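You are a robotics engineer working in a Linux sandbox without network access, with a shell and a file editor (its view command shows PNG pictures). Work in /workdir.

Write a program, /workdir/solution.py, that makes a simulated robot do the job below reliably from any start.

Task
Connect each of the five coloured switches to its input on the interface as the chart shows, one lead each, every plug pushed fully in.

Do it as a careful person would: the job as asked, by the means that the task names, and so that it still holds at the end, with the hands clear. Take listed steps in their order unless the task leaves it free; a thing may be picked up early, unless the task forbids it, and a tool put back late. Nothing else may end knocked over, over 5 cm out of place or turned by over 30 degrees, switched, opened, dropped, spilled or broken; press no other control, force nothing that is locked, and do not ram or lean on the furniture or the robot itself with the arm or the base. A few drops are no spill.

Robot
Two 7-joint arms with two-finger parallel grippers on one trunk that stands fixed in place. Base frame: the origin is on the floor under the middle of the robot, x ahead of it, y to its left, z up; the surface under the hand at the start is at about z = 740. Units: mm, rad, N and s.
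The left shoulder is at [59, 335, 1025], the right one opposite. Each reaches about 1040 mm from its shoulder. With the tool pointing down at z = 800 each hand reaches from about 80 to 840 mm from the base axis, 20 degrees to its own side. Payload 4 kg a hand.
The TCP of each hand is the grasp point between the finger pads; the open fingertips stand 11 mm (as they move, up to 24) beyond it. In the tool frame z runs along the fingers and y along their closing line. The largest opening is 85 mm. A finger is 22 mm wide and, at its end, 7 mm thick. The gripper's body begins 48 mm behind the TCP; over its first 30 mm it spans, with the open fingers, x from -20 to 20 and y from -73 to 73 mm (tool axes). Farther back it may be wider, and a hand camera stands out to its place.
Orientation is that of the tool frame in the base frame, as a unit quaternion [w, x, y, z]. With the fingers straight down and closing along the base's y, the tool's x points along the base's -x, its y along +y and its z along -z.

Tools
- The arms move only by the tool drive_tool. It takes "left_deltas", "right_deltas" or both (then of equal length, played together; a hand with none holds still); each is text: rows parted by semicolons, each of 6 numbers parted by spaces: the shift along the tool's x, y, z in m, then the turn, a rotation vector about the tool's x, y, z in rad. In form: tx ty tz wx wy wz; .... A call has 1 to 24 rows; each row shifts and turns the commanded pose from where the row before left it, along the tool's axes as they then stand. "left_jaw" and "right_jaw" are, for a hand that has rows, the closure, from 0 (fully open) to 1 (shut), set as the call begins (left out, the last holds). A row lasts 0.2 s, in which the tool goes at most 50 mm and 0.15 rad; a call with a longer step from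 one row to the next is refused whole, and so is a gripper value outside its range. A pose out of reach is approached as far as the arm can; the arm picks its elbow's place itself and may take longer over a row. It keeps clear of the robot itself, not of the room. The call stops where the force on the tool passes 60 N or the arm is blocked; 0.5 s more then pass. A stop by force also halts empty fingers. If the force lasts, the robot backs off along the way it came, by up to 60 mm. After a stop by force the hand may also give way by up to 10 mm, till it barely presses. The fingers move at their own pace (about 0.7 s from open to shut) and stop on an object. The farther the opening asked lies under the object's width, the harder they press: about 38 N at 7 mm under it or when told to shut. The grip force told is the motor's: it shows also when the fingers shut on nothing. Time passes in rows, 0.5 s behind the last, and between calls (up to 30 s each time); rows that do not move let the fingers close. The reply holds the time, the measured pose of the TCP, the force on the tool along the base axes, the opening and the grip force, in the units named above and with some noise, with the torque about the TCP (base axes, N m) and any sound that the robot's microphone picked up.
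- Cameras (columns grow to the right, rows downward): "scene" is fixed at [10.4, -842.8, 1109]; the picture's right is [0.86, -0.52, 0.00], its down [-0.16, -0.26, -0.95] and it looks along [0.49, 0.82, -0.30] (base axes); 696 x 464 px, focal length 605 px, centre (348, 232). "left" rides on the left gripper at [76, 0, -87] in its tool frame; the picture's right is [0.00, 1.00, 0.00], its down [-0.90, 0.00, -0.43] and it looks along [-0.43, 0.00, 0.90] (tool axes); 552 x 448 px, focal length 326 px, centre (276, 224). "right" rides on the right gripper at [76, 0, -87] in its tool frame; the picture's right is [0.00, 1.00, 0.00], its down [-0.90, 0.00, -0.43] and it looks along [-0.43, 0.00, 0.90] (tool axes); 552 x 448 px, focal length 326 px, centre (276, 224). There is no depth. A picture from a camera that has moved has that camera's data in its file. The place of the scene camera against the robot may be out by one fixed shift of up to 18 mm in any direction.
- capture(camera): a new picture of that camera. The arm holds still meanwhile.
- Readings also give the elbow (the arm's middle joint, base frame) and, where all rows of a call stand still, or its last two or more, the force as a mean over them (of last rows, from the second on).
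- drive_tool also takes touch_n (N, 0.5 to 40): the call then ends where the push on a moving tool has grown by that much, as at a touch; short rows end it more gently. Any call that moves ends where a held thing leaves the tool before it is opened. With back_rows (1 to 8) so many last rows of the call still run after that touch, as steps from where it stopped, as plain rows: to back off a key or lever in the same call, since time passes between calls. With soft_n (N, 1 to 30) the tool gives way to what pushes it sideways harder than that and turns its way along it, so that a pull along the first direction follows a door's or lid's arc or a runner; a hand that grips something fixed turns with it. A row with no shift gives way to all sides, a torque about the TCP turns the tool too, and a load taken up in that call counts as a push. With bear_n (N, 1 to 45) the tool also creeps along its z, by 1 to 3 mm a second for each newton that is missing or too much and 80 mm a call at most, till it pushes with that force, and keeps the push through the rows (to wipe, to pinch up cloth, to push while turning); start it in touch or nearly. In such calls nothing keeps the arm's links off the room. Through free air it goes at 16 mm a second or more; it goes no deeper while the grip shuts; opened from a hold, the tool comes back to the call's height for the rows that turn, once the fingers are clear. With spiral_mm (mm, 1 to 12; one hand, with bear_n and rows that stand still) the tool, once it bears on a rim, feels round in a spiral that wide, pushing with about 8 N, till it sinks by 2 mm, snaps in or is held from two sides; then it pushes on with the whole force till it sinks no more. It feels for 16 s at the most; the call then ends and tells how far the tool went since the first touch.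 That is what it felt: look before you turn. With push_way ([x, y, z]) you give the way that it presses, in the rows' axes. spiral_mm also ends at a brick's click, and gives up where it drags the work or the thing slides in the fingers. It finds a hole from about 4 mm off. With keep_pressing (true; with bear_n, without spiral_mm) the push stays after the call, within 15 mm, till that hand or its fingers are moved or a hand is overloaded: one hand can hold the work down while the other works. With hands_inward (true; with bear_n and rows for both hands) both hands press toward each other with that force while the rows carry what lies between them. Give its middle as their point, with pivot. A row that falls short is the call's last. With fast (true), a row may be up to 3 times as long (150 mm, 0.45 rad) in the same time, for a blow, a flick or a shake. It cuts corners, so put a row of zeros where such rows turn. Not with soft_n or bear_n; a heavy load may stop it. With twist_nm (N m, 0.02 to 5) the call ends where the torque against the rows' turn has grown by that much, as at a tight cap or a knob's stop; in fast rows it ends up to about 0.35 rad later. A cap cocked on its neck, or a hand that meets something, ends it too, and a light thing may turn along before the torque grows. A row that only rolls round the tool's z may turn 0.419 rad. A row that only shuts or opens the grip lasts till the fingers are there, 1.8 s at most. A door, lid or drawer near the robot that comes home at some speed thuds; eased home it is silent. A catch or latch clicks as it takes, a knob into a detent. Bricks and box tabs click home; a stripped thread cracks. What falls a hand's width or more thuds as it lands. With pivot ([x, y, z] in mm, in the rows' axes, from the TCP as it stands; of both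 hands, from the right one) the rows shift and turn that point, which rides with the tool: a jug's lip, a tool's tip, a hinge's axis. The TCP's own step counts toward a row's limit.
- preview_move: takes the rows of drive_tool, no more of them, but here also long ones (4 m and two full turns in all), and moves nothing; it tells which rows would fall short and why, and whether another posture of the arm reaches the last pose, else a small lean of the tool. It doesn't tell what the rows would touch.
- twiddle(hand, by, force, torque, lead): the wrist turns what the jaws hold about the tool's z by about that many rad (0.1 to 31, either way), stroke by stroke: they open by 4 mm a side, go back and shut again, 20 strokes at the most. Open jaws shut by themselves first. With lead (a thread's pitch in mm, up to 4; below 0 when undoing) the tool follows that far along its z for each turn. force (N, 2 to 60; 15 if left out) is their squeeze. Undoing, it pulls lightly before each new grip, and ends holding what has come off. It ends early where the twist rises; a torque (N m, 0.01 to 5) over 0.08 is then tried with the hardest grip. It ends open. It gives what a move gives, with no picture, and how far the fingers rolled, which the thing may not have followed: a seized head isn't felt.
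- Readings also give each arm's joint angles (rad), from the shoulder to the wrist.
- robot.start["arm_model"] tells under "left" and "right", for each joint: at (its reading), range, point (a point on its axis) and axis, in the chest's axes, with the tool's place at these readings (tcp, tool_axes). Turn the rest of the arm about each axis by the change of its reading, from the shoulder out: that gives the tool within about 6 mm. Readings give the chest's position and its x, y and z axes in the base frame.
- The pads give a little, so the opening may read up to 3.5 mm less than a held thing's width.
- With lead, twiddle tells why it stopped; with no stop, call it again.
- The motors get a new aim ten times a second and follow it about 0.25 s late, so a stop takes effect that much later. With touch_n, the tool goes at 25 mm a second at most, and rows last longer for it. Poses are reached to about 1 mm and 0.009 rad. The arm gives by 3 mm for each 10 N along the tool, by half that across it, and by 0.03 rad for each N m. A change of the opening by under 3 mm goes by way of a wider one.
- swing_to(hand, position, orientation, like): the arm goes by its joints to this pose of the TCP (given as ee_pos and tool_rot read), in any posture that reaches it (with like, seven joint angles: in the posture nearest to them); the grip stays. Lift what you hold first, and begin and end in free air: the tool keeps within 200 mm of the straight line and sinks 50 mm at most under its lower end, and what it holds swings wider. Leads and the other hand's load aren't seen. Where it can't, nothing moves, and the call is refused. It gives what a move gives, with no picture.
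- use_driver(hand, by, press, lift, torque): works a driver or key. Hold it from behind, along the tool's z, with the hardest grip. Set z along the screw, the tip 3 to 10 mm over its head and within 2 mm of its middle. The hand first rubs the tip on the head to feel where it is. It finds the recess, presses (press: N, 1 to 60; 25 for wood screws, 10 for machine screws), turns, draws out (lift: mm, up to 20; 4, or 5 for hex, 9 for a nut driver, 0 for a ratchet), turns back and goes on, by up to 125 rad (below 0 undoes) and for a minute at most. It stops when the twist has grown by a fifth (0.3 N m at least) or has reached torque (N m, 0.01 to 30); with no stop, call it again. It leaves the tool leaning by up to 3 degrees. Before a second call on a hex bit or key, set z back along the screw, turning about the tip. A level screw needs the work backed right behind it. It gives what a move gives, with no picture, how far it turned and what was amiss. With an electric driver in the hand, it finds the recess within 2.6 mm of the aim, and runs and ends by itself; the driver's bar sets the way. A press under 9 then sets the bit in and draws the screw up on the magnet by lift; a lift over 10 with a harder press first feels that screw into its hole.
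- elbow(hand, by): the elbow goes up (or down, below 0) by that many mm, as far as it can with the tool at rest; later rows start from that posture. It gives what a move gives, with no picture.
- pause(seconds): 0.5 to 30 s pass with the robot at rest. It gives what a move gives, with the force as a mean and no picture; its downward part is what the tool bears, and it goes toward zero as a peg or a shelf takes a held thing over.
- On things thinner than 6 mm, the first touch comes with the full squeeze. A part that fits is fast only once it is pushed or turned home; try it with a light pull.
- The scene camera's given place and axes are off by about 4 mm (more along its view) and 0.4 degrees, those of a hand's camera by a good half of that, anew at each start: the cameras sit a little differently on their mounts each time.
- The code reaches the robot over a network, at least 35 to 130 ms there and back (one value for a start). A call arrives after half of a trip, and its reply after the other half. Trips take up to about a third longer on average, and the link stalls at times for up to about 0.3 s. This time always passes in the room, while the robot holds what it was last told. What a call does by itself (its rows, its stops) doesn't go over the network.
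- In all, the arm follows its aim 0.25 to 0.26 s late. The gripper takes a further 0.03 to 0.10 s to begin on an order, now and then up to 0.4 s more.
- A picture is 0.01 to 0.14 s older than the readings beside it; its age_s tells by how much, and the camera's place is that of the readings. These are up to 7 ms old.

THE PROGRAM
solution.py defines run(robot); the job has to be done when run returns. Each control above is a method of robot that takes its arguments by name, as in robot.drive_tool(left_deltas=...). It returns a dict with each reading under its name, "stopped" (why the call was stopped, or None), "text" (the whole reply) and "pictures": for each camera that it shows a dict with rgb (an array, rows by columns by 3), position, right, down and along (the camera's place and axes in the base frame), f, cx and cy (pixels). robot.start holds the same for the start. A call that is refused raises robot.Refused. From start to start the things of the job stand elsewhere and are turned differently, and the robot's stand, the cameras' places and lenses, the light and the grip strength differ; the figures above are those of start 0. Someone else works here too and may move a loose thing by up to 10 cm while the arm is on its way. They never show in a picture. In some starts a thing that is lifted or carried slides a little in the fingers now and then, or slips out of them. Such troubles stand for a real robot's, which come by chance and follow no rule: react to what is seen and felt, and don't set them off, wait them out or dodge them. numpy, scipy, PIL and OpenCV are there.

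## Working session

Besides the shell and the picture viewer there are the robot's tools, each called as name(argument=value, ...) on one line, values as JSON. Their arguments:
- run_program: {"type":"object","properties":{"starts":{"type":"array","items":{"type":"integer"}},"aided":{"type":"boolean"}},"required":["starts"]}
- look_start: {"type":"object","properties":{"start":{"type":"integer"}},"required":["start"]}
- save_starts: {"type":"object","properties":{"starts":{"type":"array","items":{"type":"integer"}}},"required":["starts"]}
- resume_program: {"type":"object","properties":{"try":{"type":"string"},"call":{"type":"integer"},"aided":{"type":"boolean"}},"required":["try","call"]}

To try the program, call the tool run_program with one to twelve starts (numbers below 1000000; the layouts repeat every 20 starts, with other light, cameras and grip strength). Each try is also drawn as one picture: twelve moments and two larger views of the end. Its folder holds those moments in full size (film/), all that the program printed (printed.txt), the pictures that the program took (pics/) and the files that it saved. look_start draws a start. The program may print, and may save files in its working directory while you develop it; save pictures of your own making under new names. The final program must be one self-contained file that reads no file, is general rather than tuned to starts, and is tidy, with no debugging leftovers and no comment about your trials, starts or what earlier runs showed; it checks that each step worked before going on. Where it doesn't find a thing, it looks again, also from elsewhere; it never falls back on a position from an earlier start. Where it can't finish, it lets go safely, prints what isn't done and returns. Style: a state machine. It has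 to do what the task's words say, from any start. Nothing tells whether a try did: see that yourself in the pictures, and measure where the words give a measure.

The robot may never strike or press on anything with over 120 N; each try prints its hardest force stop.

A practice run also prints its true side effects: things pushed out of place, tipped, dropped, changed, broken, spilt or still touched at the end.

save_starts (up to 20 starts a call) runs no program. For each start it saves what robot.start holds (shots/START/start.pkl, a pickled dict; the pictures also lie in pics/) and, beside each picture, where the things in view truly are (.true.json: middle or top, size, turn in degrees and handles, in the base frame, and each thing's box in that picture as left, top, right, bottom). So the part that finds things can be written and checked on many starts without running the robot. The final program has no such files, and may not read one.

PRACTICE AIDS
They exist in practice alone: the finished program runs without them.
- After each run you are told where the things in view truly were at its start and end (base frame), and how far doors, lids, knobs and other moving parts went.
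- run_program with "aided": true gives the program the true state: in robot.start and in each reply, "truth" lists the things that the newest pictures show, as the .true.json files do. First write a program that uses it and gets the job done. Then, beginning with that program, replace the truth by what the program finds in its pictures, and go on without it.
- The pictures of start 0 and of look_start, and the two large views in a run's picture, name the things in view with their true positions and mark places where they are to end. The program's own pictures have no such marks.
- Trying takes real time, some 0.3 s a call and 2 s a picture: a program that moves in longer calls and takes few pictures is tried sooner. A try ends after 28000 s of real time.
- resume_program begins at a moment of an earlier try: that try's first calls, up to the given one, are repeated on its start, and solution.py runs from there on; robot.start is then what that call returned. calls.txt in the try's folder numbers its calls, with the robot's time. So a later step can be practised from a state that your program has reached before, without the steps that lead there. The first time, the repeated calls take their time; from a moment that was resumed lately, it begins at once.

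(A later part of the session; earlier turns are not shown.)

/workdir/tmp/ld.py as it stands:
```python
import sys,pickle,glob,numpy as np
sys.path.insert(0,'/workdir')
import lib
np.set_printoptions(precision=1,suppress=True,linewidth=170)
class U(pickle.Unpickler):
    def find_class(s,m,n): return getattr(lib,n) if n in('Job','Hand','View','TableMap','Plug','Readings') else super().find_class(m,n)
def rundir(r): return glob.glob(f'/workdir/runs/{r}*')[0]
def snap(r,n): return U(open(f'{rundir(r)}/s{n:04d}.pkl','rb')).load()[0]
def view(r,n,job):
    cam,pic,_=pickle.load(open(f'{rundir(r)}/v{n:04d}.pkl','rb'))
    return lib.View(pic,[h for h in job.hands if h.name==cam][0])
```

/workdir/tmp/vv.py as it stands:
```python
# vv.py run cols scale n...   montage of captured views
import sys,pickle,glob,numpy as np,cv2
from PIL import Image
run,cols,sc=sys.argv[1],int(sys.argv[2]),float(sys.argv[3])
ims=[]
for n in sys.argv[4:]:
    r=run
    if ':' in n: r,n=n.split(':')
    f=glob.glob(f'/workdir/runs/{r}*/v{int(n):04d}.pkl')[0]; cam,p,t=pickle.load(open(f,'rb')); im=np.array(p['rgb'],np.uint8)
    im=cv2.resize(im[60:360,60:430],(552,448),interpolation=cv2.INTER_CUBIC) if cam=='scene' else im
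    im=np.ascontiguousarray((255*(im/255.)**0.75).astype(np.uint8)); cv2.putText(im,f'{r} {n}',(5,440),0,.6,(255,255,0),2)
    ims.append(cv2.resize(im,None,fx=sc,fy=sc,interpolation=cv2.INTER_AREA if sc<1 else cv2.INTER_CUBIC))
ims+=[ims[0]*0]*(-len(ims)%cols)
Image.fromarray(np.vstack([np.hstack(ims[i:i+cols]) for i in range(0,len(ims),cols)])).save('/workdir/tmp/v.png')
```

```bash
cd /workdir && sed -n '/== hand_over @322/,/== unplug/p' runs/030_start101/log.txt | cut -c1-230; sed -n '/== insert @427/,/== unplug/p' runs/030_start101/log.txt | cut -c1-250; grep capture runs/030_start101/log.txt | tr -d '\n' | sed 's/capture //g' | cut -c400-1500
```

```text
== hand_over @322 real 914 yellow switch held (array([ 1.,  0., 19.]), np.float64(-89.8)) spot [ 413.6 -200.   746. ]
  [323] t531 r [379.3 -44.9 933.6] F [ 0.6  0.2 -0.1] gap 11.7 30 q [-0.3  0.5 -0.6  2.2 -1.   0.6  2.1]   
  [324] t533 l [383.3  45.9 995.5] F [ 0.1 -0.2  0.1] gap 35.8 0 q [-0.3  0.3 -0.6  2.1 -0.9  0.8  1.9]   
  [325] t536 l [378.   -3.3 946.5] F [ 0.   0.  -0.2] gap 35.8 0 q [-0.2  0.5 -0.7  2.1 -1.   0.5  2. ]   
  [326] t536 l [379.3  -4.1 947.4] F [ 0.1  0.1 -0.7] gap 35.8 0 q [-0.2  0.5 -0.7  2.1 -1.   0.5  2. ]   
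  [327] t538 l [379.   -3.8 947.2] F [2.2 1.7 0.7] gap 11.5 30 q [-0.2  0.5 -0.7  2.1 -1.   0.5  2. ]   
  [328] t538 r [379.5 -43.7 932.5] F [-0.2 -0.1  0.6] gap 34.5 0 q [-0.3  0.5 -0.6  2.2 -1.   0.6  2.1]   
  [329] t540 r [380.4 -81.  967.3] F [ 0.8  0.3 -0.3] gap 34.5 0 q [-0.4  0.4 -0.6  2.1 -0.9  0.8  2.1]   
  !! Trouble('the left hand does not hold the plug')
== recover @329 real 939 yellow switch held (array([ 0.3,  0. , 37.7]), np.float64(-0.3)) spot [ 413.6 -200.   746. ]
  [330] t540 l [378.7  -5.3 948.6] F [ 0.2  0.5 -0.7] gap 25.9 0 q [-0.1  0.4 -0.6  2.1 -1.   0.5  2. ]   
  [331] t542 l [378.9  38.7 989.2] F [ 0.3 -0.1 -0.9] gap 25.9 0 q [-0.3  0.3 -0.6  2.1 -0.9  0.7  2. ]   
  [332] t544 l [ 441.4  407.4 1020.7] F [-0.1 -0.6  0. ] gap 25.9 0 q [-0.4  0.2 -0.2  1.7  0.1  1.2  1.7]   
  [333] t545 r [379.6 -79.6 967.6] F [ 0.4 -1.2 -0.6] gap 25.6 0 q [-0.4  0.4 -0.6  2.1 -0.9  0.8  2.1]   
  [334] t547 r [ 378.5 -121.9 1009.9] F [-0.4 -0.3 -0.2] gap 25.6 0 q [-0.5  0.2 -0.6  2.1 -0.8  1.   2. ]   
  [335] t548 r [ 437.9 -251.8 1019.6] F [-0.1 -0.6 -0.1] gap 25.6 0 q [-0.1  0.2 -0.3  1.7  0.1  1.2  1.3]   
== find_other_end @335 real 948 yellow switch held (array([ 0.3,  0. , 37.7]), np.float64(-0.3)) spot [ 413.6 -200.   746. ]
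  [336] t550 r [ 432.3 -219.1  987.1] F [ 0.8 -0.2  0.5] gap 25.6 0 q [-0.1  0.3 -0.3  1.7 -0.1  1.2  1.4]   
  [337] capture right
  [338] t552 r [358.  -61.4 985.1] F [0.1 0.6 0.4] gap 25.6 0 q [ 0.3  0.3 -0.4  1.8 -0.   1.1  0.9]   
  [339] capture right
  [340] t556 r [ 432.8 -314.8  979.9] F [-0.2 -0.6 -0.1] gap 25.6 0 q [-0.3  0.3 -0.3  1.8 -0.1  1.2  1.7]   
  [341] capture right
  !! Trouble('the loose end of the yellow lead cannot be picked up')
== recover @341 real 960 yellow switch held (array([ 0.3,  0. , 37.7]), np.float64(-0.3)) spot None
  [342] t557 l [ 439.   408.4 1020.7] F [0.1 0.3 0.2] gap 25.9 0 q [-0.4  0.2 -0.2  1.7  0.1  1.2  1.7]   
  [343] t558 l [ 438.4  409.4 1020.8] F [ 0.6  0.  -0.4] gap 25.9 0 q [-0.4  0.2 -0.2  1.7  0.1  1.2  1.7]   
  [344] t559 r [ 434.9 -313.1  980.2] F [0.6 0.2 0.6] gap 25.6 0 q [-0.3  0.3 -0.3  1.7 -0.1  1.2  1.6]   
  [345] t560 r [ 437.1 -250.5 1019.8] F [-0.8 -0.4 -0.5] gap 25.6 0 q [-0.1  0.2 -0.3  1.7  0.1  1.2  1.3]   
== unplug @345 real 964 yellow switch held (array([ 0.3,  0. , 37.7]), np.float64(-0.3)) spot None
== insert @427 real 1295 yellow switch held (array([-0.3,  0. , 37.5]), np.float64(-0.3)) spot [ 403.6 -200.   746. ]
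  [428] t722 l [506.7 164.6 918.9] F [-0.4  0.5 -0.8] gap 12.1 30 q [ 0.5  0.5  0.2  1.6 -0.1  1.  -0.2]   
  [429] t724 l [507.5 165.4 820.6] F [-0.2 -0.5  0.4] gap 12.1 30 q [ 0.5  0.7  0.2  1.7 -0.2  0.8 -0.2]   
  push face-socket [ 0.5  0.2 -0.1] True [': [0.5, -0.1, -5.8]']
  [430] t728 l [508.2 165.  801.9] F [ 0.6 -0.5  0.9] gap 11.8 30 q [ 0.5  0.7  0.2  1.7 -0.2  0.7 -0.2] {'bear_n': 20.0} stopped in row 2 (left hand): it sank and bears again, or is held from two sides; the commanded pose is now th ['the left tool w
== seat @430 real 1324 yellow switch held (array([-0.3,  0. , 37.5]), np.float64(-0.3)) spot [ 403.6 -200.   746. ]
  [431] t729 l [509.1 165.5 801.8] F [-0.1  0.2  0. ] gap 23.8 0 q [ 0.5  0.7  0.2  1.7 -0.2  0.7 -0.2]   
  [432] t731 l [540.6 165.1 818.2] F [ 0.  -0.5  1. ] gap 23.8 0 q [ 0.4  0.7  0.2  1.6 -0.2  0.8 -0.2]   
  [433] t733 l [507.5 164.9 816.6] F [-0.6  0.4 -0.3] gap 23.8 0 q [ 0.5  0.7  0.2  1.7 -0.2  0.8 -0.2]   
  [434] t733 l [507.  165.4 819.1] F [-0.2 -0.4 -0.7] gap 23.8 0 q [ 0.5  0.7  0.2  1.7 -0.2  0.8 -0.2]   
  [435] t735 l [507.9 165.  822.7] F [-0.3  0.6  7.4] gap 3.1 3 q [ 0.5  0.7  0.2  1.7 -0.2  0.8 -0.2]   
  press yellow switch left [ 0.2  0.4 10.6] g 8.5 F -0.2
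  [436] t736 l [507.4 165.3 822.2] F [ 0.3  0.2 -0.2] gap 8.5 0 q [ 0.5  0.7  0.2  1.7 -0.2  0.8 -0.2] {'bear_n': 8.0} stopped in row 1 (left hand): the held thing left the tool; the commanded pose is now the measured one ['stopped in row 1 (left han
  [437] t736 l [507.3 165.4 822. ] F [ 1.3 -0.1  0.3] gap 24.3 0 q [ 0.5  0.7  0.2  1.7 -0.2  0.8 -0.2]   
  [438] t738 l [539.8 165.8 823.6] F [-0.1 -0.2 -0.1] gap 24.3 0 q [ 0.4  0.7  0.2  1.6 -0.2  0.8 -0.2]   
  [439] t740 l [539.9 165.3 971.3] F [-0.1  0.  -0.4] gap 24.3 0 q [ 0.5  0.5  0.2  1.4 -0.1  1.2 -0.2]   
  [440] t742 l [ 439.3  410.2 1020. ] F [ 0.4 -0.7 -0.9] gap 24.3 0 q [-0.6  0.3 -0.5  1.7  0.1  1.2  1.7]   
  !! Trouble("the yellow lead's switch plug stands too high")
== recover @440 real 1351 yellow input held (array([-0.3,  0. , 37.5]), np.float64(-0.3)) spot [ 403.6 -200.   746. ]
  [441] t744 l [ 439.2  409.9 1020.4] F [0.  0.1 1.5] gap 26.7 0 q [-0.6  0.3 -0.5  1.7  0.1  1.2  1.7]   
  [442] t744 l [ 439.2  410.  1019.1] F [ 0.  -0.4  0.9] gap 26.7 0 q [-0.6  0.3 -0.5  1.7  0.1  1.2  1.7]   
  [443] t746 r [ 438.3 -250.9 1020.8] F [-0.8  0.   0. ] gap 25.7 0 q [ 0.1  0.2 -0.1  1.7  0.   1.2  1.3]   
  [444] t746 r [ 436.9 -249.8 1020.1] F [-0.6  0.2 -0.1] gap 25.7 0 q [ 0.1  0.2 -0.1  1.7  0.   1.2  1.3]   
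== unplug @444 real 1355 yellow input held (array([-0.3,  0. , 37.5]), np.float64(-0.3)) spot [ 403.6 -200.   746. ]
ft  [198] left  [210] left  [225] left  [227] left  [229] left  [231] left  [247] left  [262] left  [264] left  [266] right  [268] right  [270] right  [272] right  [281] right  [293] right  [310] right  [312] right  [314] right  [316] right  [337] right  [339] right  [341] right  [363] right  [365] right  [367] right  [369] right  [377] right  [389] right  [404] right  [406] right  [408] right  [410] right  [426] right  [460] right  [462] right  [464] right  [466] right  [479] right  [481] right  [483] right  [485] right  [500] right  [516] right  [518] right  [520] left  [522] left  [528] left  [530] left  [532] left  [534] left  [536] left  [538] left  [540] left  [546] left  [548] left  [550] left  [552] left  [554] left  [556] left  [558] left  [564] left  [566] left  [568] left  [570] left  [572] left  [574] left  [576] left  [582] left  [584] left  [586] left  [588] left  [590] left  [592] right  [594] right  [596] right  [598] right  [600] right  [602] right  [608] right  [610] right  [612] right  [614] right  [616] right  [618] left  [620] left  [622] left  [624] left  [626] l
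```

```bash
cd /workdir && python tmp/vv.py 030_start101 4 0.8 268 281 310 337 339 363 377 404 460 462 479 516 528 530 532 592; sed -n '/== pick @312/,/== hand_over/p' runs/030_start101/log.txt | cut -c1-150
```

```text
== pick @312 real 893 yellow switch held (array([-0.9, -0. , 35.4]), np.float64(-1.4)) spot [ 413.6 -200.   746. ]
  [313] t518 r [ 376.4 -303.9  901.1] F [ 0.   0.1 -0.1] gap 26.4 0 q [-0.4  0.4 -0.3  1.9 -0.2  1.1  1.4]   
  [314] capture right
  [315] t521 r [ 346.2 -245.3  838.7] F [ 0.5 -0.8  0.4] gap 26.4 0 q [ 0.2  0.3 -0.1  2.3  0.1  0.5  0.9]   
  [316] capture right
  fit [ 345.4 -243.8  743.9] yaw -109 rise -0.2 moved [-0.5  0.3 -2.1] turned 0.2 c [0.53, 0.45]
  [317] t523 r [ 346.7 -243.4  771.6] F [ 0.  -0.3 -1. ] gap 26.4 0 q [ 0.2  0.5 -0.1  2.3  0.1  0.3  0.8]   
  [318] t524 r [ 344.8 -245.8  772.8] F [-0.1  0.4  0.4] gap 26.4 0 q [ 0.2  0.5 -0.1  2.3  0.1  0.3  0.8]   
  [319] t525 r [ 345.2 -244.5  766.6] F [ 0.3 -0.2  1.7] gap 26.4 0 q [ 0.2  0.6 -0.1  2.3  0.1  0.2  0.8] {'touch_n': 3} stopped in row 4 (right hand
  [320] t526 r [ 344.6 -244.6  767.9] F [ 0.2  0.5 -0.4] gap 26.4 0 q [ 0.2  0.6 -0.1  2.3  0.1  0.2  0.8]   
  [321] t528 r [ 344.9 -244.7  767.2] F [0.8 0.1 1.5] gap 11.7 30 q [ 0.2  0.6 -0.1  2.3  0.1  0.2  0.8]   
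  [322] t529 r [ 374.4 -246.8  920.3] F [ 0.6  0.  -0.8] gap 11.7 30 q [ 0.1  0.2 -0.2  2.1  0.   0.9  0.9]   
== hand_over @322 real 914 yellow switch held (array([ 1.,  0., 19.]), np.float64(-89.8)) spot [ 413.6 -200.   746. ]
```

View /workdir/tmp/v.png

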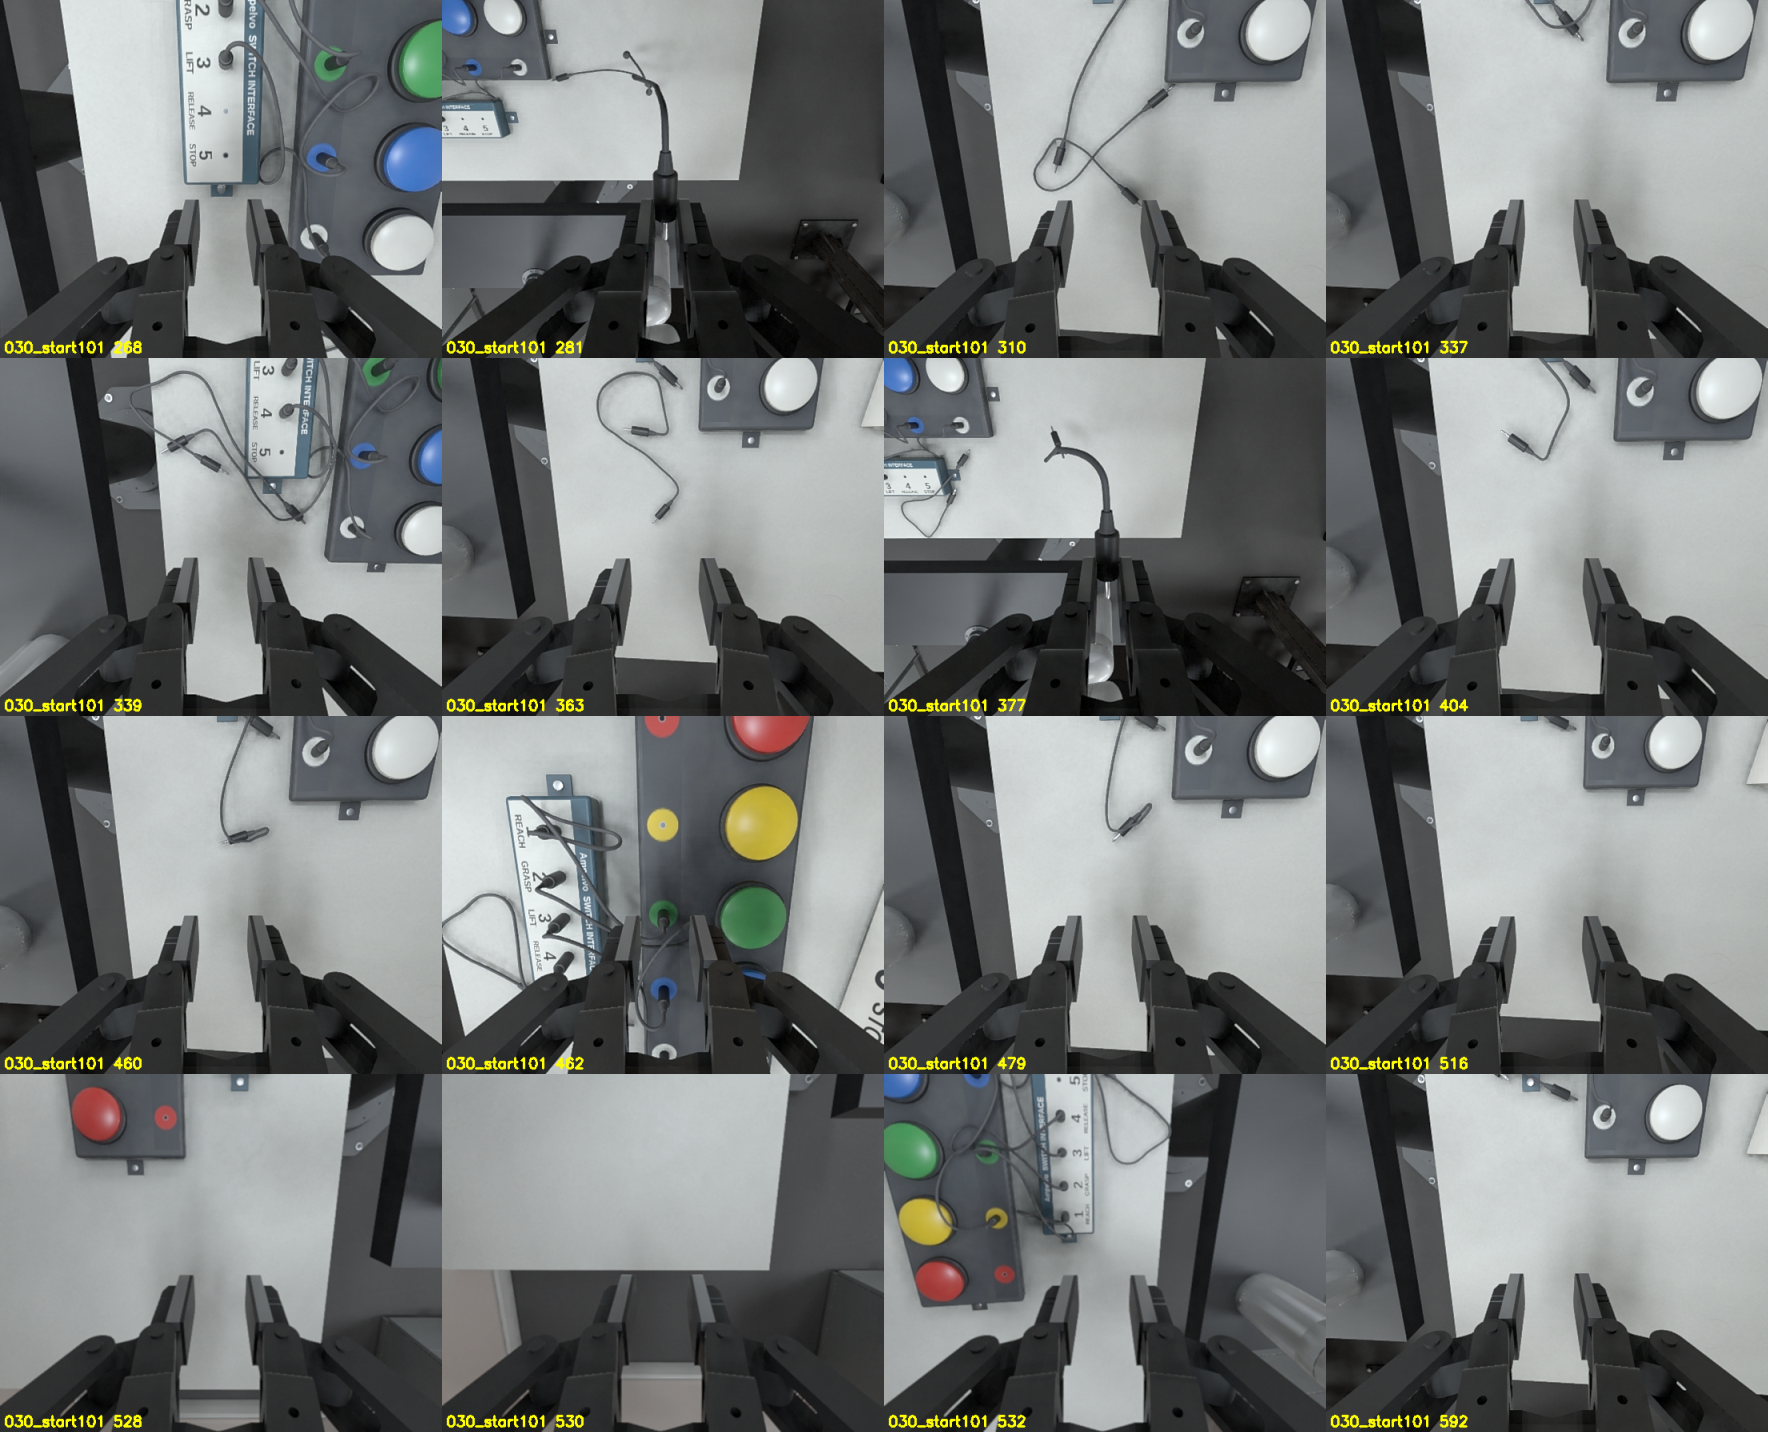

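```bash
cd /workdir && sed -n '/== insert @424/,/== inspect/p' runs/030_start102/log.txt | cut -c1-420 | head -12; for a in 702 771 855 945; do sed -n "/== insert @$a/,/== recover/p" runs/030_start104/log.txt | cut -c1-190 | sed 's/ q \[[^]]*\]//' | head -16; done
```

```text
== insert @424 real 1214 red switch held (array([ 0.6, -0. , 36.6]), np.float64(0.8)) spot [ 413.6 -339.7  746. ]
  [425] t712 l [509.6 150.1 921.9] F [ 0.1 -0.5 -0.3] gap 12.0 21 q [ 0.6  0.5  0.4  1.6 -0.2  1.1 -0.2]  stopped in row 9 (left hand): the force on the tool passed its limit at 60 N (the readings are from after the  
  [426] t713 l [507.3 150.7 816.5] F [-0.2 -1.   0.8] gap 12.0 20 q [ 0.6  0.7  0.3  1.7 -0.3  0.8 -0.1]   
  [427] t714 l [507.8 150.8 819.7] F [ 0.4  0.4 -0.9] gap 12.0 21 q [ 0.6  0.7  0.3  1.7 -0.3  0.8 -0.1]   
  push face-socket [ 0.3 -0.7 -2.4] True [' [0.2, -0.6, -15.7]']
  [428] t719 l [508.1 149.8 798.7] F [0.5 0.  0.9] gap 12.0 21 q [ 0.6  0.7  0.3  1.7 -0.3  0.8 -0.1] {'bear_n': 20.0} stopped in row 2 (left hand): it sank and bears again, or is held from two sides; the commanded pose is now th ['the left tool went since the first touch: [0.2, -0.6, -15.7]', 'heard: snap']
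== seat @428 real 1245 red switch held (array([ 0.6, -0. , 36.6]), np.float64(0.8)) spot [ 413.6 -339.7  746. ]
  [429] t720 l [508.1 149.8 798.6] F [ 0.3  0.9 -0.4] gap 24.0 0 q [ 0.6  0.7  0.3  1.7 -0.3  0.8 -0.1]   
  [430] t722 l [540.6 149.8 819.2] F [ 0.   0.8 -0.1] gap 24.0 0 q [ 0.6  0.7  0.3  1.6 -0.3  0.9 -0.1]   
  [431] t724 l [508.6 150.5 818.4] F [-0.1  0.3  0.1] gap 24.0 0 q [ 0.6  0.7  0.3  1.7 -0.3  0.8 -0.1]   
  [432] t725 l [507.5 149.4 817.9] F [ 0.8  0.9 -0.3] gap 7.3 0 q [ 0.6  0.7  0.3  1.7 -0.3  0.8 -0.1]   
  press red switch left [ 0.7 -0.7  0.7] g 8.5 F 7.1
== insert @702 real 2219 white switch held (array([-0.8, -0. , 42.2]), np.float64(-5.3)) spot [374.3 230.  746. ]
  [703] t1160 r [ 457.5 -189.3  918.3] F [ 0.7 -0.9 -0.1] gap 11.5 36   
  [704] t1162 r [ 457.1 -189.1  825.2] F [-0.8  0.6 -0.3] gap 11.5 36   
  [705] t1163 r [ 456.1 -189.7  823.9] F [ 0.6 -0.3 -0.3] gap 11.5 36   
  push face-socket [-0.7  0.3  1.1] True [' [-1.0, -0.3, -6.6]']
  [706] t1167 r [ 455.4 -189.8  806.9] F [ 0.2 -0.3  0.7] gap 11.5 36 {'bear_n': 20.0} stopped in row 2 (right hand): it sank and bears again, or is he
== seat @706 real 2245 white switch held (array([-0.8, -0. , 42.2]), np.float64(-5.3)) spot [374.3 230.  746. ]
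  [707] t1168 r [ 456.6 -190.2  806.6] F [ 0.1 -0.7 -0.4] gap 24.6 0   
  [708] t1170 r [ 487.9 -188.8  816.4] F [ 0.2 -0.1 -0.1] gap 24.6 0   
  [709] t1171 r [ 459.7 -190.1  817.8] F [ 0.7 -0.2 -0.6] gap 24.6 0   
  [710] t1172 r [ 459.5 -188.9  817.6] F [0.5 1.1 0. ] gap 7.5 1   
  press white switch right [1.7 1.  3.4] g 7.5 F 8.7
  [711] t1174 r [ 461. -189.  815.] F [-0.8 -0.1  8.7] gap 7.5 2 {'bear_n': 8.0}  
  [712] t1176 r [ 460.9 -189.3  816. ] F [0.3 0.1 0. ] gap 23.6 0   
  [713] t1178 r [ 490.7 -190.5  820.2] F [-0.4 -0.9 -0.9] gap 23.6 0   
  [714] t1180 r [ 488.3 -188.5  968.6] F [-0.1  0.3 -0.3] gap 23.6 0   
== insert @771 real 2446 white switch held (array([ 1.6, -0. , 38.4]), np.float64(1.0)) spot [374.3 230.  746. ]
  [772] t1269 r [ 457.5 -190.7  919.3] F [0.  0.2 0.1] gap 12.0 36   
  [773] t1271 r [ 459.1 -189.9  821.7] F [-0.4  0.1  0.6] gap 12.0 35   
  [774] t1272 r [ 458.4 -191.1  820.4] F [-0.2  0.5  0.7] gap 12.0 36   
  push face-socket [-0.2 -0.2  1. ] True ['[-0.3, -0.4, -12.4]']
  [775] t1275 r [ 458.3 -190.4  803.2] F [-1.1  0.3  0.5] gap 12.0 36 {'bear_n': 20.0} stopped in row 2 (right hand): it sank and bears again, or is he
== seat @775 real 2479 white switch held (array([ 1.6, -0. , 38.4]), np.float64(1.0)) spot [374.3 230.  746. ]
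  [776] t1276 r [ 458.3 -190.4  803.2] F [ 0.1 -0.4  0. ] gap 24.5 0   
  [777] t1278 r [ 490.1 -189.1  817.1] F [-0.9  0.1 -0.3] gap 24.5 0   
  [778] t1279 r [ 459.9 -191.4  817.7] F [-0.8  0.   1. ] gap 24.5 0   
  [779] t1280 r [ 460.6 -190.4  817.9] F [0.4 0.4 0.3] gap 24.5 0   
  [780] t1281 r [ 462.3 -188.9  823.3] F [-0.7  0.4 10.9] gap 6.7 2  stopped in row 1 (right hand): the force on the tool passed its limit at 60 N (the
  press white switch right [ 2.8  0.5 11.8] g 6.7 F 8.0
  [781] t1283 r [ 462.1 -189.5  823.9] F [ 0.  -0.5  8. ] gap 6.7 0 {'bear_n': 8.0}  
  [782] t1285 r [ 461.8 -189.5  825.5] F [-0.5  0.4  0. ] gap 23.9 0   
  [783] t1286 r [ 491.3 -190.3  818.8] F [ 0.4 -0.2 -0.4] gap 23.9 0   
== insert @855 real 2818 white switch held (array([-4.1,  0. , 37.4]), np.float64(-3.0)) spot [374.3 230.  746. ]
  [856] t1417 r [ 464.6 -191.2  916. ] F [-0.4  0.6  0. ] gap 11.9 36   
  [857] t1419 r [ 460.2 -192.2  818.9] F [0.4 0.3 0.5] gap 11.9 36   
  [858] t1420 r [ 461.1 -189.7  819.1] F [ 1.3  0.4 -0.6] gap 11.9 36   
  push face-socket [-0.6  0.4  0.6] True [': [0.1, -0.1, -5.6]']
  [859] t1424 r [ 461.2 -189.7  801.9] F [-0.1  1.2  0.6] gap 11.9 36 {'bear_n': 20.0} stopped in row 2 (right hand): it sank and bears again, or is he
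== seat @859 real 2861 white switch held (array([-4.1,  0. , 37.4]), np.float64(-3.0)) spot [374.3 230.  746. ]
  [860] t1425 r [ 461.2 -189.8  802.1] F [-0.2 -0.4  0.7] gap 24.2 0   
  [861] t1427 r [ 493.5 -188.9  817.1] F [ 0.1 -0.3  1. ] gap 24.2 0   
  [862] t1428 r [ 460.4 -191.4  818.2] F [ 0.  -0.1 -0.6] gap 24.2 0   
  [863] t1429 r [ 458.6 -189.5  817. ] F [-0.3 -0.3 -0.1] gap 24.2 0   
  [864] t1430 r [ 459.4 -190.1  818.9] F [-0.7 -0.8  0.2] gap 8.0 3   
  press white switch right [ 1.7 -0.1  4.7] g 8.4 F 7.1
  [865] t1432 r [ 461.  -190.1  815.6] F [ 1.1 -1.5  7.1] gap 8.4 5 {'bear_n': 8.0}  
  [866] t1434 r [ 461.1 -190.   816.9] F [-0.8 -0.6  0.7] gap 23.9 0   
  [867] t1436 r [ 489.  -190.3  818.2] F [ 0.1  0.3 -0.8] gap 23.9 0   
== insert @945 real 3327 white input held (array([ 4.1,  0. , 33.6]), np.float64(16.9)) spot [374.3 230.  746. ]
  [946] t1594 r [358.2 -20.1 920.6] F [-0.2  0.3  0. ] gap 12.1 36   
  [947] t1596 r [358.8 -19.8 826.9] F [-0.5  0.5  0.5] gap 12.1 36   
  [948] t1597 r [358.7 -20.  825.6] F [0.1 0.4 0.4] gap 12.1 35   
  push face-socket [-6.6 -0.7  2.8] True [': [-9.6, 0.6, -5.3]']
  [949] t1612 r [350.5 -20.5 810. ] F [0.2 0.  1.1] gap 11.6 36 {'bear_n': 20.0} stopped in row 2 (right hand): it sank and bears again, or is held fro
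== seat @949 real 3419 white input held (array([ 4.1,  0. , 33.6]), np.float64(16.9)) spot [374.3 230.  746. ]
  [950] t1613 r [350.5 -20.5 810. ] F [-0.2  1.4  0. ] gap 23.6 0   
  [951] t1615 r [317.4 -21.1 827.8] F [0.5 0.1 0.3] gap 23.6 0   
  [952] t1616 r [364.  -19.6 828.2] F [ 0.6 -0.6  0. ] gap 23.6 0   
  [953] t1618 r [364.8 -20.5 828.5] F [0.5 0.2 0.9] gap 8.5 4   
  press white input right [-0.1  0.2  3.7] g 8.7 F 6.5
  [954] t1620 r [364.2 -19.8 824.8] F [-1.9 -0.9  6.5] gap 8.7 4 {'bear_n': 8.0}  
  [955] t1622 r [363.6 -19.8 825.5] F [-0.1  0.6  0.6] gap 24.1 0   
  [956] t1623 r [332.4 -20.6 830.3] F [ 0.5  1.  -0.7] gap 24.1 0   
  [957] t1625 r [334.5 -20.5 967.8] F [-0.3 -0.1  0.4] gap 24.1 0   
```

```bash
cd /workdir && grep capture runs/030_start104/log.txt | tr -d '\n' | sed 's/capture //g' | tail -c 1200; python tmp/vv.py 030_start104 4 0.8 65 67 69 580 582 665 667 686 699 701 747 749 768 770 817 819
```

```text
8] left  [200] left  [202] left  [218] left  [220] left  [228] left  [230] left  [232] left  [247] left  [264] left  [267] left  [269] left  [275] left  [277] left  [279] left  [281] left  [290] left  [301] left  [318] left  [320] left  [331] left  [351] left  [353] left  [355] left  [357] left  [372] left  [389] left  [391] left  [393] right  [395] right  [397] right  [399] right  [408] right  [421] right  [423] right  [440] right  [442] right  [450] right  [452] right  [454] right  [470] right  [472] right  [488] right  [490] right  [498] right  [500] right  [502] right  [511] right  [523] right  [539] right  [541] right  [543] right  [545] right  [561] right  [563] right  [580] left  [582] left  [616] right  [618] right  [620] left  [622] left  [624] left  [626] left  [635] left  [647] left  [649] left  [665] left  [667] left  [669]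 left  [671] left  [686] left  [688] left  [699] left  [701] left  [747] left  [749] left  [751] left  [753] left  [768] left  [770] left  [817] left  [819] left  [821] left  [823] left  [839] left  [841] left  [852] left  [854] left  [888] left  [890] left  [892] left  [914] left  [916] left  [918] left  [920] left  [930] left  [942] left  [944] left
```

View /workdir/tmp/v.png

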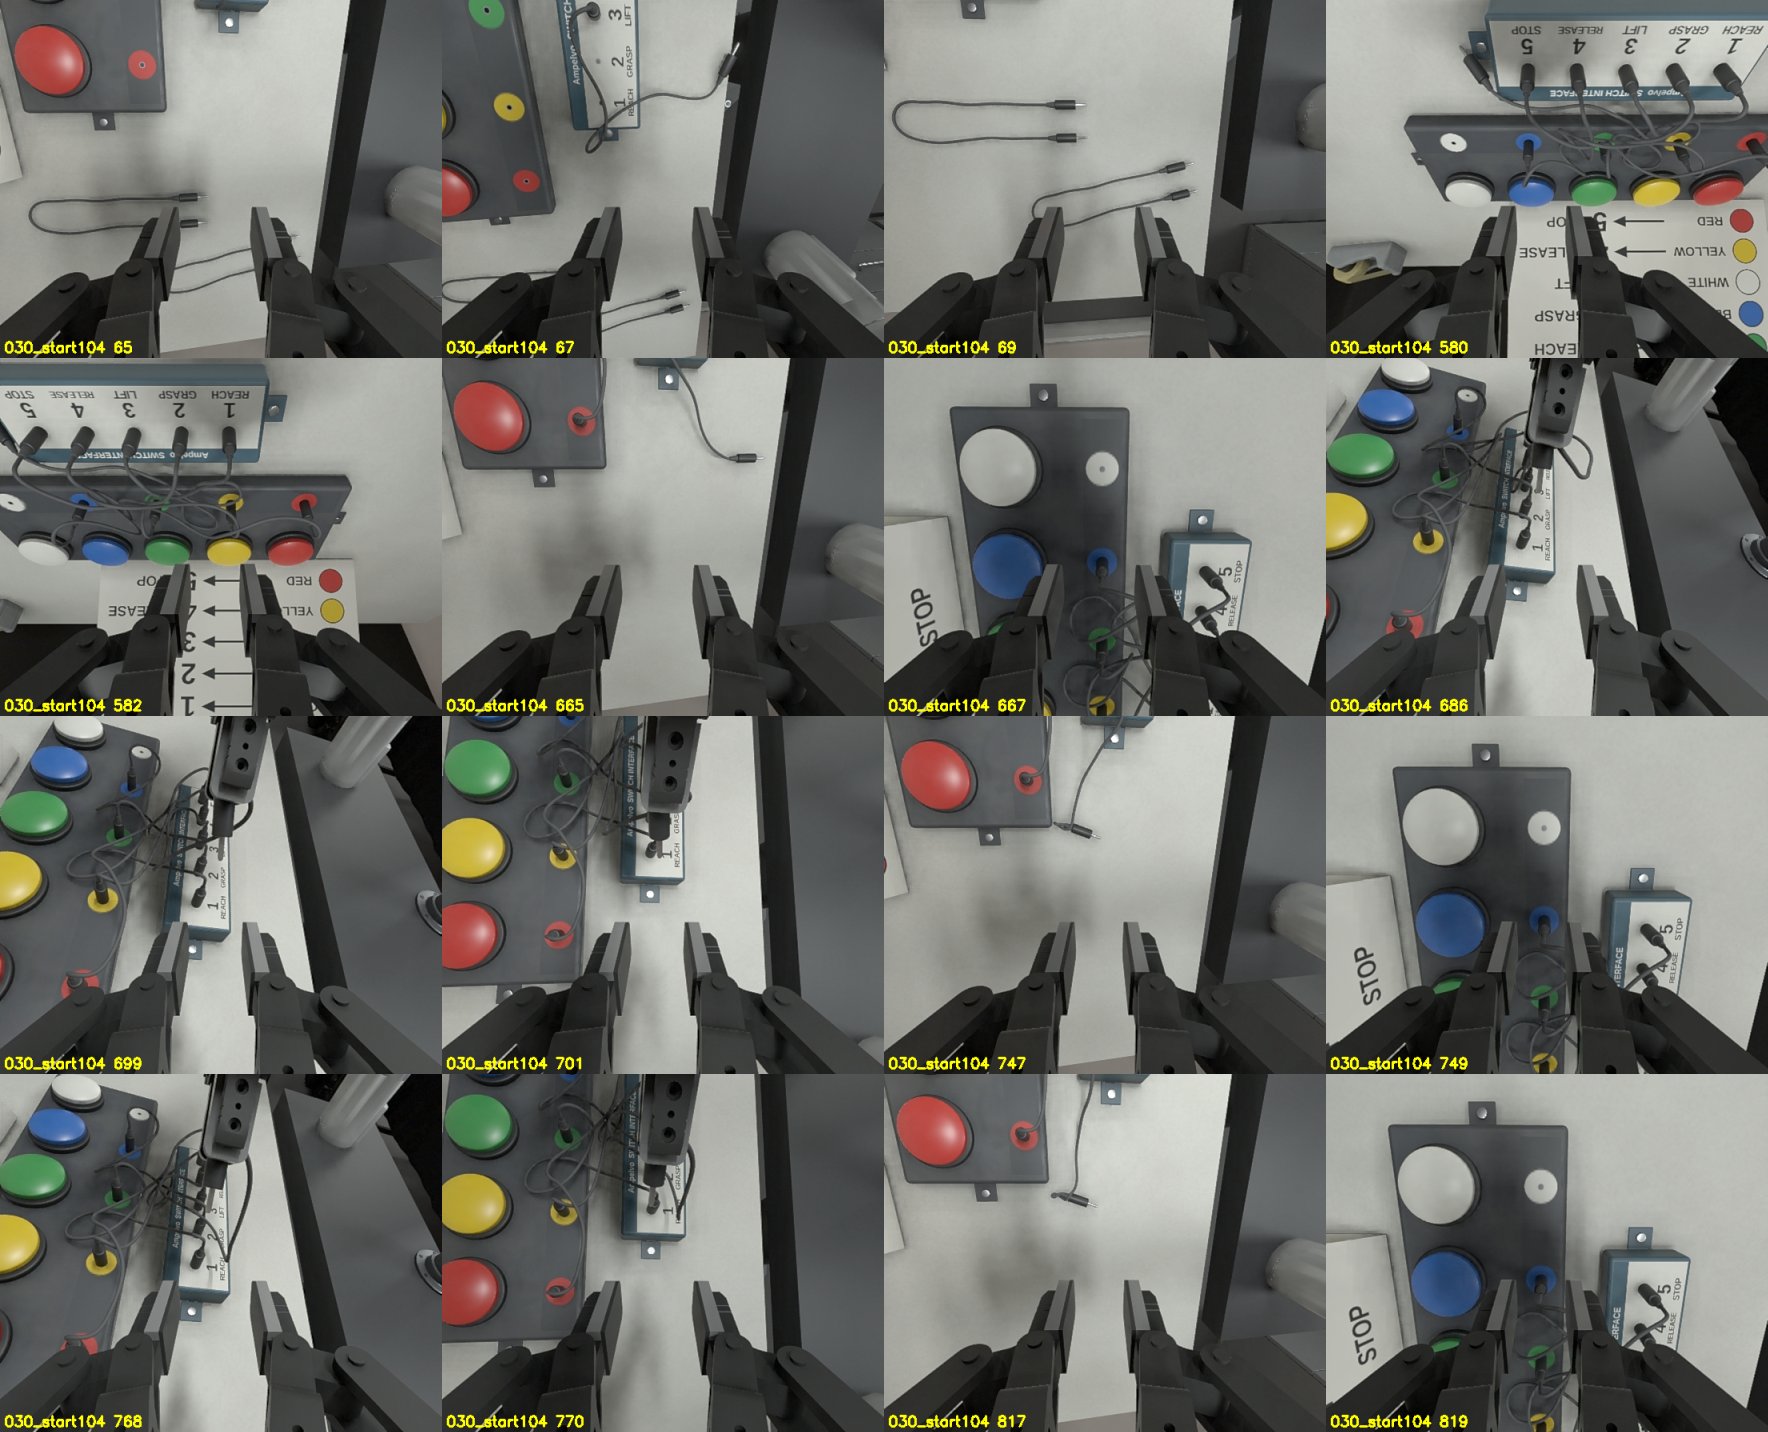

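```bash
cd /workdir && sed -n '/== pick @23/,/== seat/p' runs/030_start104/log.txt | cut -c1-150 | head -40; python tmp/vv.py 030_start104 3 1 21 25 36 48 030_start108:36 030_start109:35; cat tmp/land.py
```

```text
== pick @23 real 50 white input held None spot None
  [24] t41 l [324.3 159.1 904.8] F [ 0.6  0.6 -0.3] gap 26.1 0 q [ 1.5  0.3  0.8  2.2  0.2  0.7 -0.3]   
  [25] capture left
  [26] t44 l [374.1 185.8 838.8] F [-0.1  0.   0.4] gap 26.1 0 q [ 0.8  0.4  0.5  2.1 -0.3  0.6  0.5]   
  [27] capture left
  fit [374.8 187.3 744.3] yaw 149 rise 0.1 moved [ 0.2  0.3 -1.7] turned 0.1 c [0.56, 0.51]
  [28] t46 l [373.7 190.3 772.6] F [-0.4  0.1 -0.1] gap 26.1 0 q [ 0.6  0.6  0.3  2.2 -0.5  0.4  0.6]   
  [29] t47 l [373.8 187.7 771.5] F [-0.1 -0.2 -0.2] gap 26.1 0 q [ 0.6  0.6  0.3  2.2 -0.5  0.4  0.6]   
  [30] t48 l [372.8 187.9 764. ] F [-0.1  0.1  0.4] gap 26.1 0 q [ 0.6  0.6  0.3  2.2 -0.5  0.4  0.6] {'touch_n': 3} stopped in row 5 (left hand): the
  [31] t49 l [374.2 188.5 765.2] F [ 0.1 -0.4 -0.4] gap 26.1 0 q [ 0.6  0.6  0.3  2.2 -0.5  0.4  0.6]   
  [32] t50 l [373.2 188.9 764.4] F [-0.4  0.1  1.7] gap 11.9 36 q [ 0.6  0.6  0.3  2.2 -0.5  0.4  0.6]   
  [33] t52 l [373.7 187.1 918.3] F [-0.4 -0.1  0. ] gap 11.9 35 q [ 0.8  0.3  0.5  2.  -0.2  0.9  0.3]   
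== lay_out @33 real 70 white input held (array([ 2.2,  0. , 19. ]), np.float64(-90.1)) spot None
  [34] t54 l [ 374.6  189.1 1204.6] F [ 0.1 -0.7 -0.5] gap 11.9 36 q [ 0.8  0.2  0.6  1.1 -0.1  2.   0.3]   
  [35] t58 l [ 443.4  418.7 1204.7] F [-0.1 -0.9 -0.3] gap 11.9 36 q [ 0.3  0.2  0.8  1.1 -0.2  1.8  0.4]   
  [36] capture left
  [37] t63 l [ 387.2  328.8 1205.8] F [ 0.5 -0.1  0. ] gap 11.9 36 q [ 0.4  0.2  0.5  1.2 -0.1  2.   1.8]   
  [38] t67 l [358.   89.7 947.3] F [0.4 0.1 0.2] gap 11.9 36 q [ 0.9  0.3  0.2  1.9 -0.1  1.   1.1]   
== hand_over @38 real 99 white input held (array([ 2.2,  0. , 19. ]), np.float64(-90.1)) spot [374.3 230.  746. ]
  [39] t69 l [378.6 105.4 933.1] F [ 0.   0.2 -0.7] gap 11.9 36 q [-0.1  0.4 -0.1  2.2 -1.1  0.9  2.4]   
  [40] t71 r [378.5  14.4 997.1] F [0.1 0.6 0.3] gap 35.5 0 q [-0.   0.3 -0.5  2.  -0.9  0.7  1.8]   
  [41] t72 r [378.6  64.  945.2] F [ 0.4  0.3 -0.3] gap 35.5 0 q [ 0.1  0.5 -0.6  2.  -1.1  0.5  2. ]   
  [42] t73 r [379.2  65.6 946.7] F [-1.  -0.1 -0.9] gap 35.5 0 q [ 0.1  0.5 -0.6  2.  -1.1  0.5  1.9]   
  [43] t74 r [378.9  65.6 946.8] F [-0.2 -0.5 -0.2] gap 12.0 36 q [ 0.1  0.5 -0.6  2.  -1.1  0.5  1.9]   
  [44] t75 l [378.8 105.5 931.3] F [ 0.2  0.4 -0.4] gap 34.9 0 q [-0.1  0.4 -0.2  2.2 -1.1  0.9  2.4]   
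  [45] t76 l [378.9 142.4 968. ] F [ 0.5  0.  -0.1] gap 34.9 0 q [-0.2  0.3 -0.1  2.2 -0.9  1.   2.3]   
== measure @45 real 123 white input held (array([-0.4, -0. , 35.6]), np.float64(0.0)) spot [374.3 230.  746. ]
  [46] t80 r [380.5  65.4 946.4] F [1.  0.3 0.5] gap 12.0 36 q [-0.2  0.7 -1.1  2.  -0.2  0.2  2.8]   
  [47] t81 l [379.4 165.7 915.7] F [0.3 0.4 0.2] gap 34.9 0 q [-0.3  0.6 -0.1  2.1 -0.9  1.2  2.4]   
  [48] capture left
  fit [381.3  90.1 922. ] yaw 92 rise -44.7 moved [ 0.3 -0.6  0.6] turned 1.5 c [0.66]
  [49] t83 l [ 443.5  307.7 1020.8] F [0.3 0.  0.7] gap 34.9 0 q [ 0.1  0.2  0.1  1.7 -0.   1.2  1.5]   
== insert @49 real 142 white input held (array([-0.9,  0. , 34.7]), np.float64(1.2)) spot [374.3 230.  746. ]
  [50] t85 r [364.8 -21.1 919.3] F [ 0.2  0.1 -0.2] gap 12.0 36 q [ 0.5  0.5 -0.5  1.7  0.3  1.   2.1]   
  [51] t86 r [360.9 -20.8 827.5] F [ 0.  -0.1  0.3] gap 12.0 36 q [ 0.5  0.6 -0.4  1.9  0.4  0.7  2. ]   
  [52] t87 r [363.5 -19.6 826.4] F [ 0.4 -0.1  0.1] gap 12.0 35 q [ 0.5  0.6 -0.4  1.9  0.4  0.7  2. ]   
  push face-socket [ 0.4 -0.1  0.2] True ['h: [0.3, 0.3, -5.6]']
  [53] t91 r [363.2 -19.8 809. ] F [ 0.   0.7 -0.1] gap 12.0 35 q [ 0.5  0.7 -0.4  1.9  0.4  0.7  2. ] {'bear_n': 20.0} stopped in row 2 (right hand):
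== seat @53 real 161 white input held (array([-0.9,  0. , 34.7]), np.float64(1.2)) spot [374.3 230.  746. ]
import sys,re; sys.path.insert(0,'/workdir/tmp')
from ld import *
from lib import *
for r in sys.argv[1:]:
  L=[l.split() for l in open(rundir(r)+'/log.txt') if l.startswith('==')]
  out=[]; fresh=False
  for a,b in zip(L,L[1:]):
    if a[1]=='lay_out': fresh=True
    if a[1]=='find_other_end' and fresh:
        fresh=False
        if b[1] in('clear_socket','pick'):
            j=snap(r,int(b[2][1:])); s=j.socket(j.colour,'input'); way=unit((s-[20,0,0]-j.spot)*[1,1,0]); d=j.plug.face-j.spot
            out.append(f"{j.colour[0]}({np.linalg.norm((s-j.spot)[:2]):.0f}) {d@way:.0f},{d@np.cross(UP,way):.0f},{wrap(heading(-j.plug.axis)-heading(way)):.0f}°")
        else: out.append('LOST')
  print(r,' | '.join(out))
```

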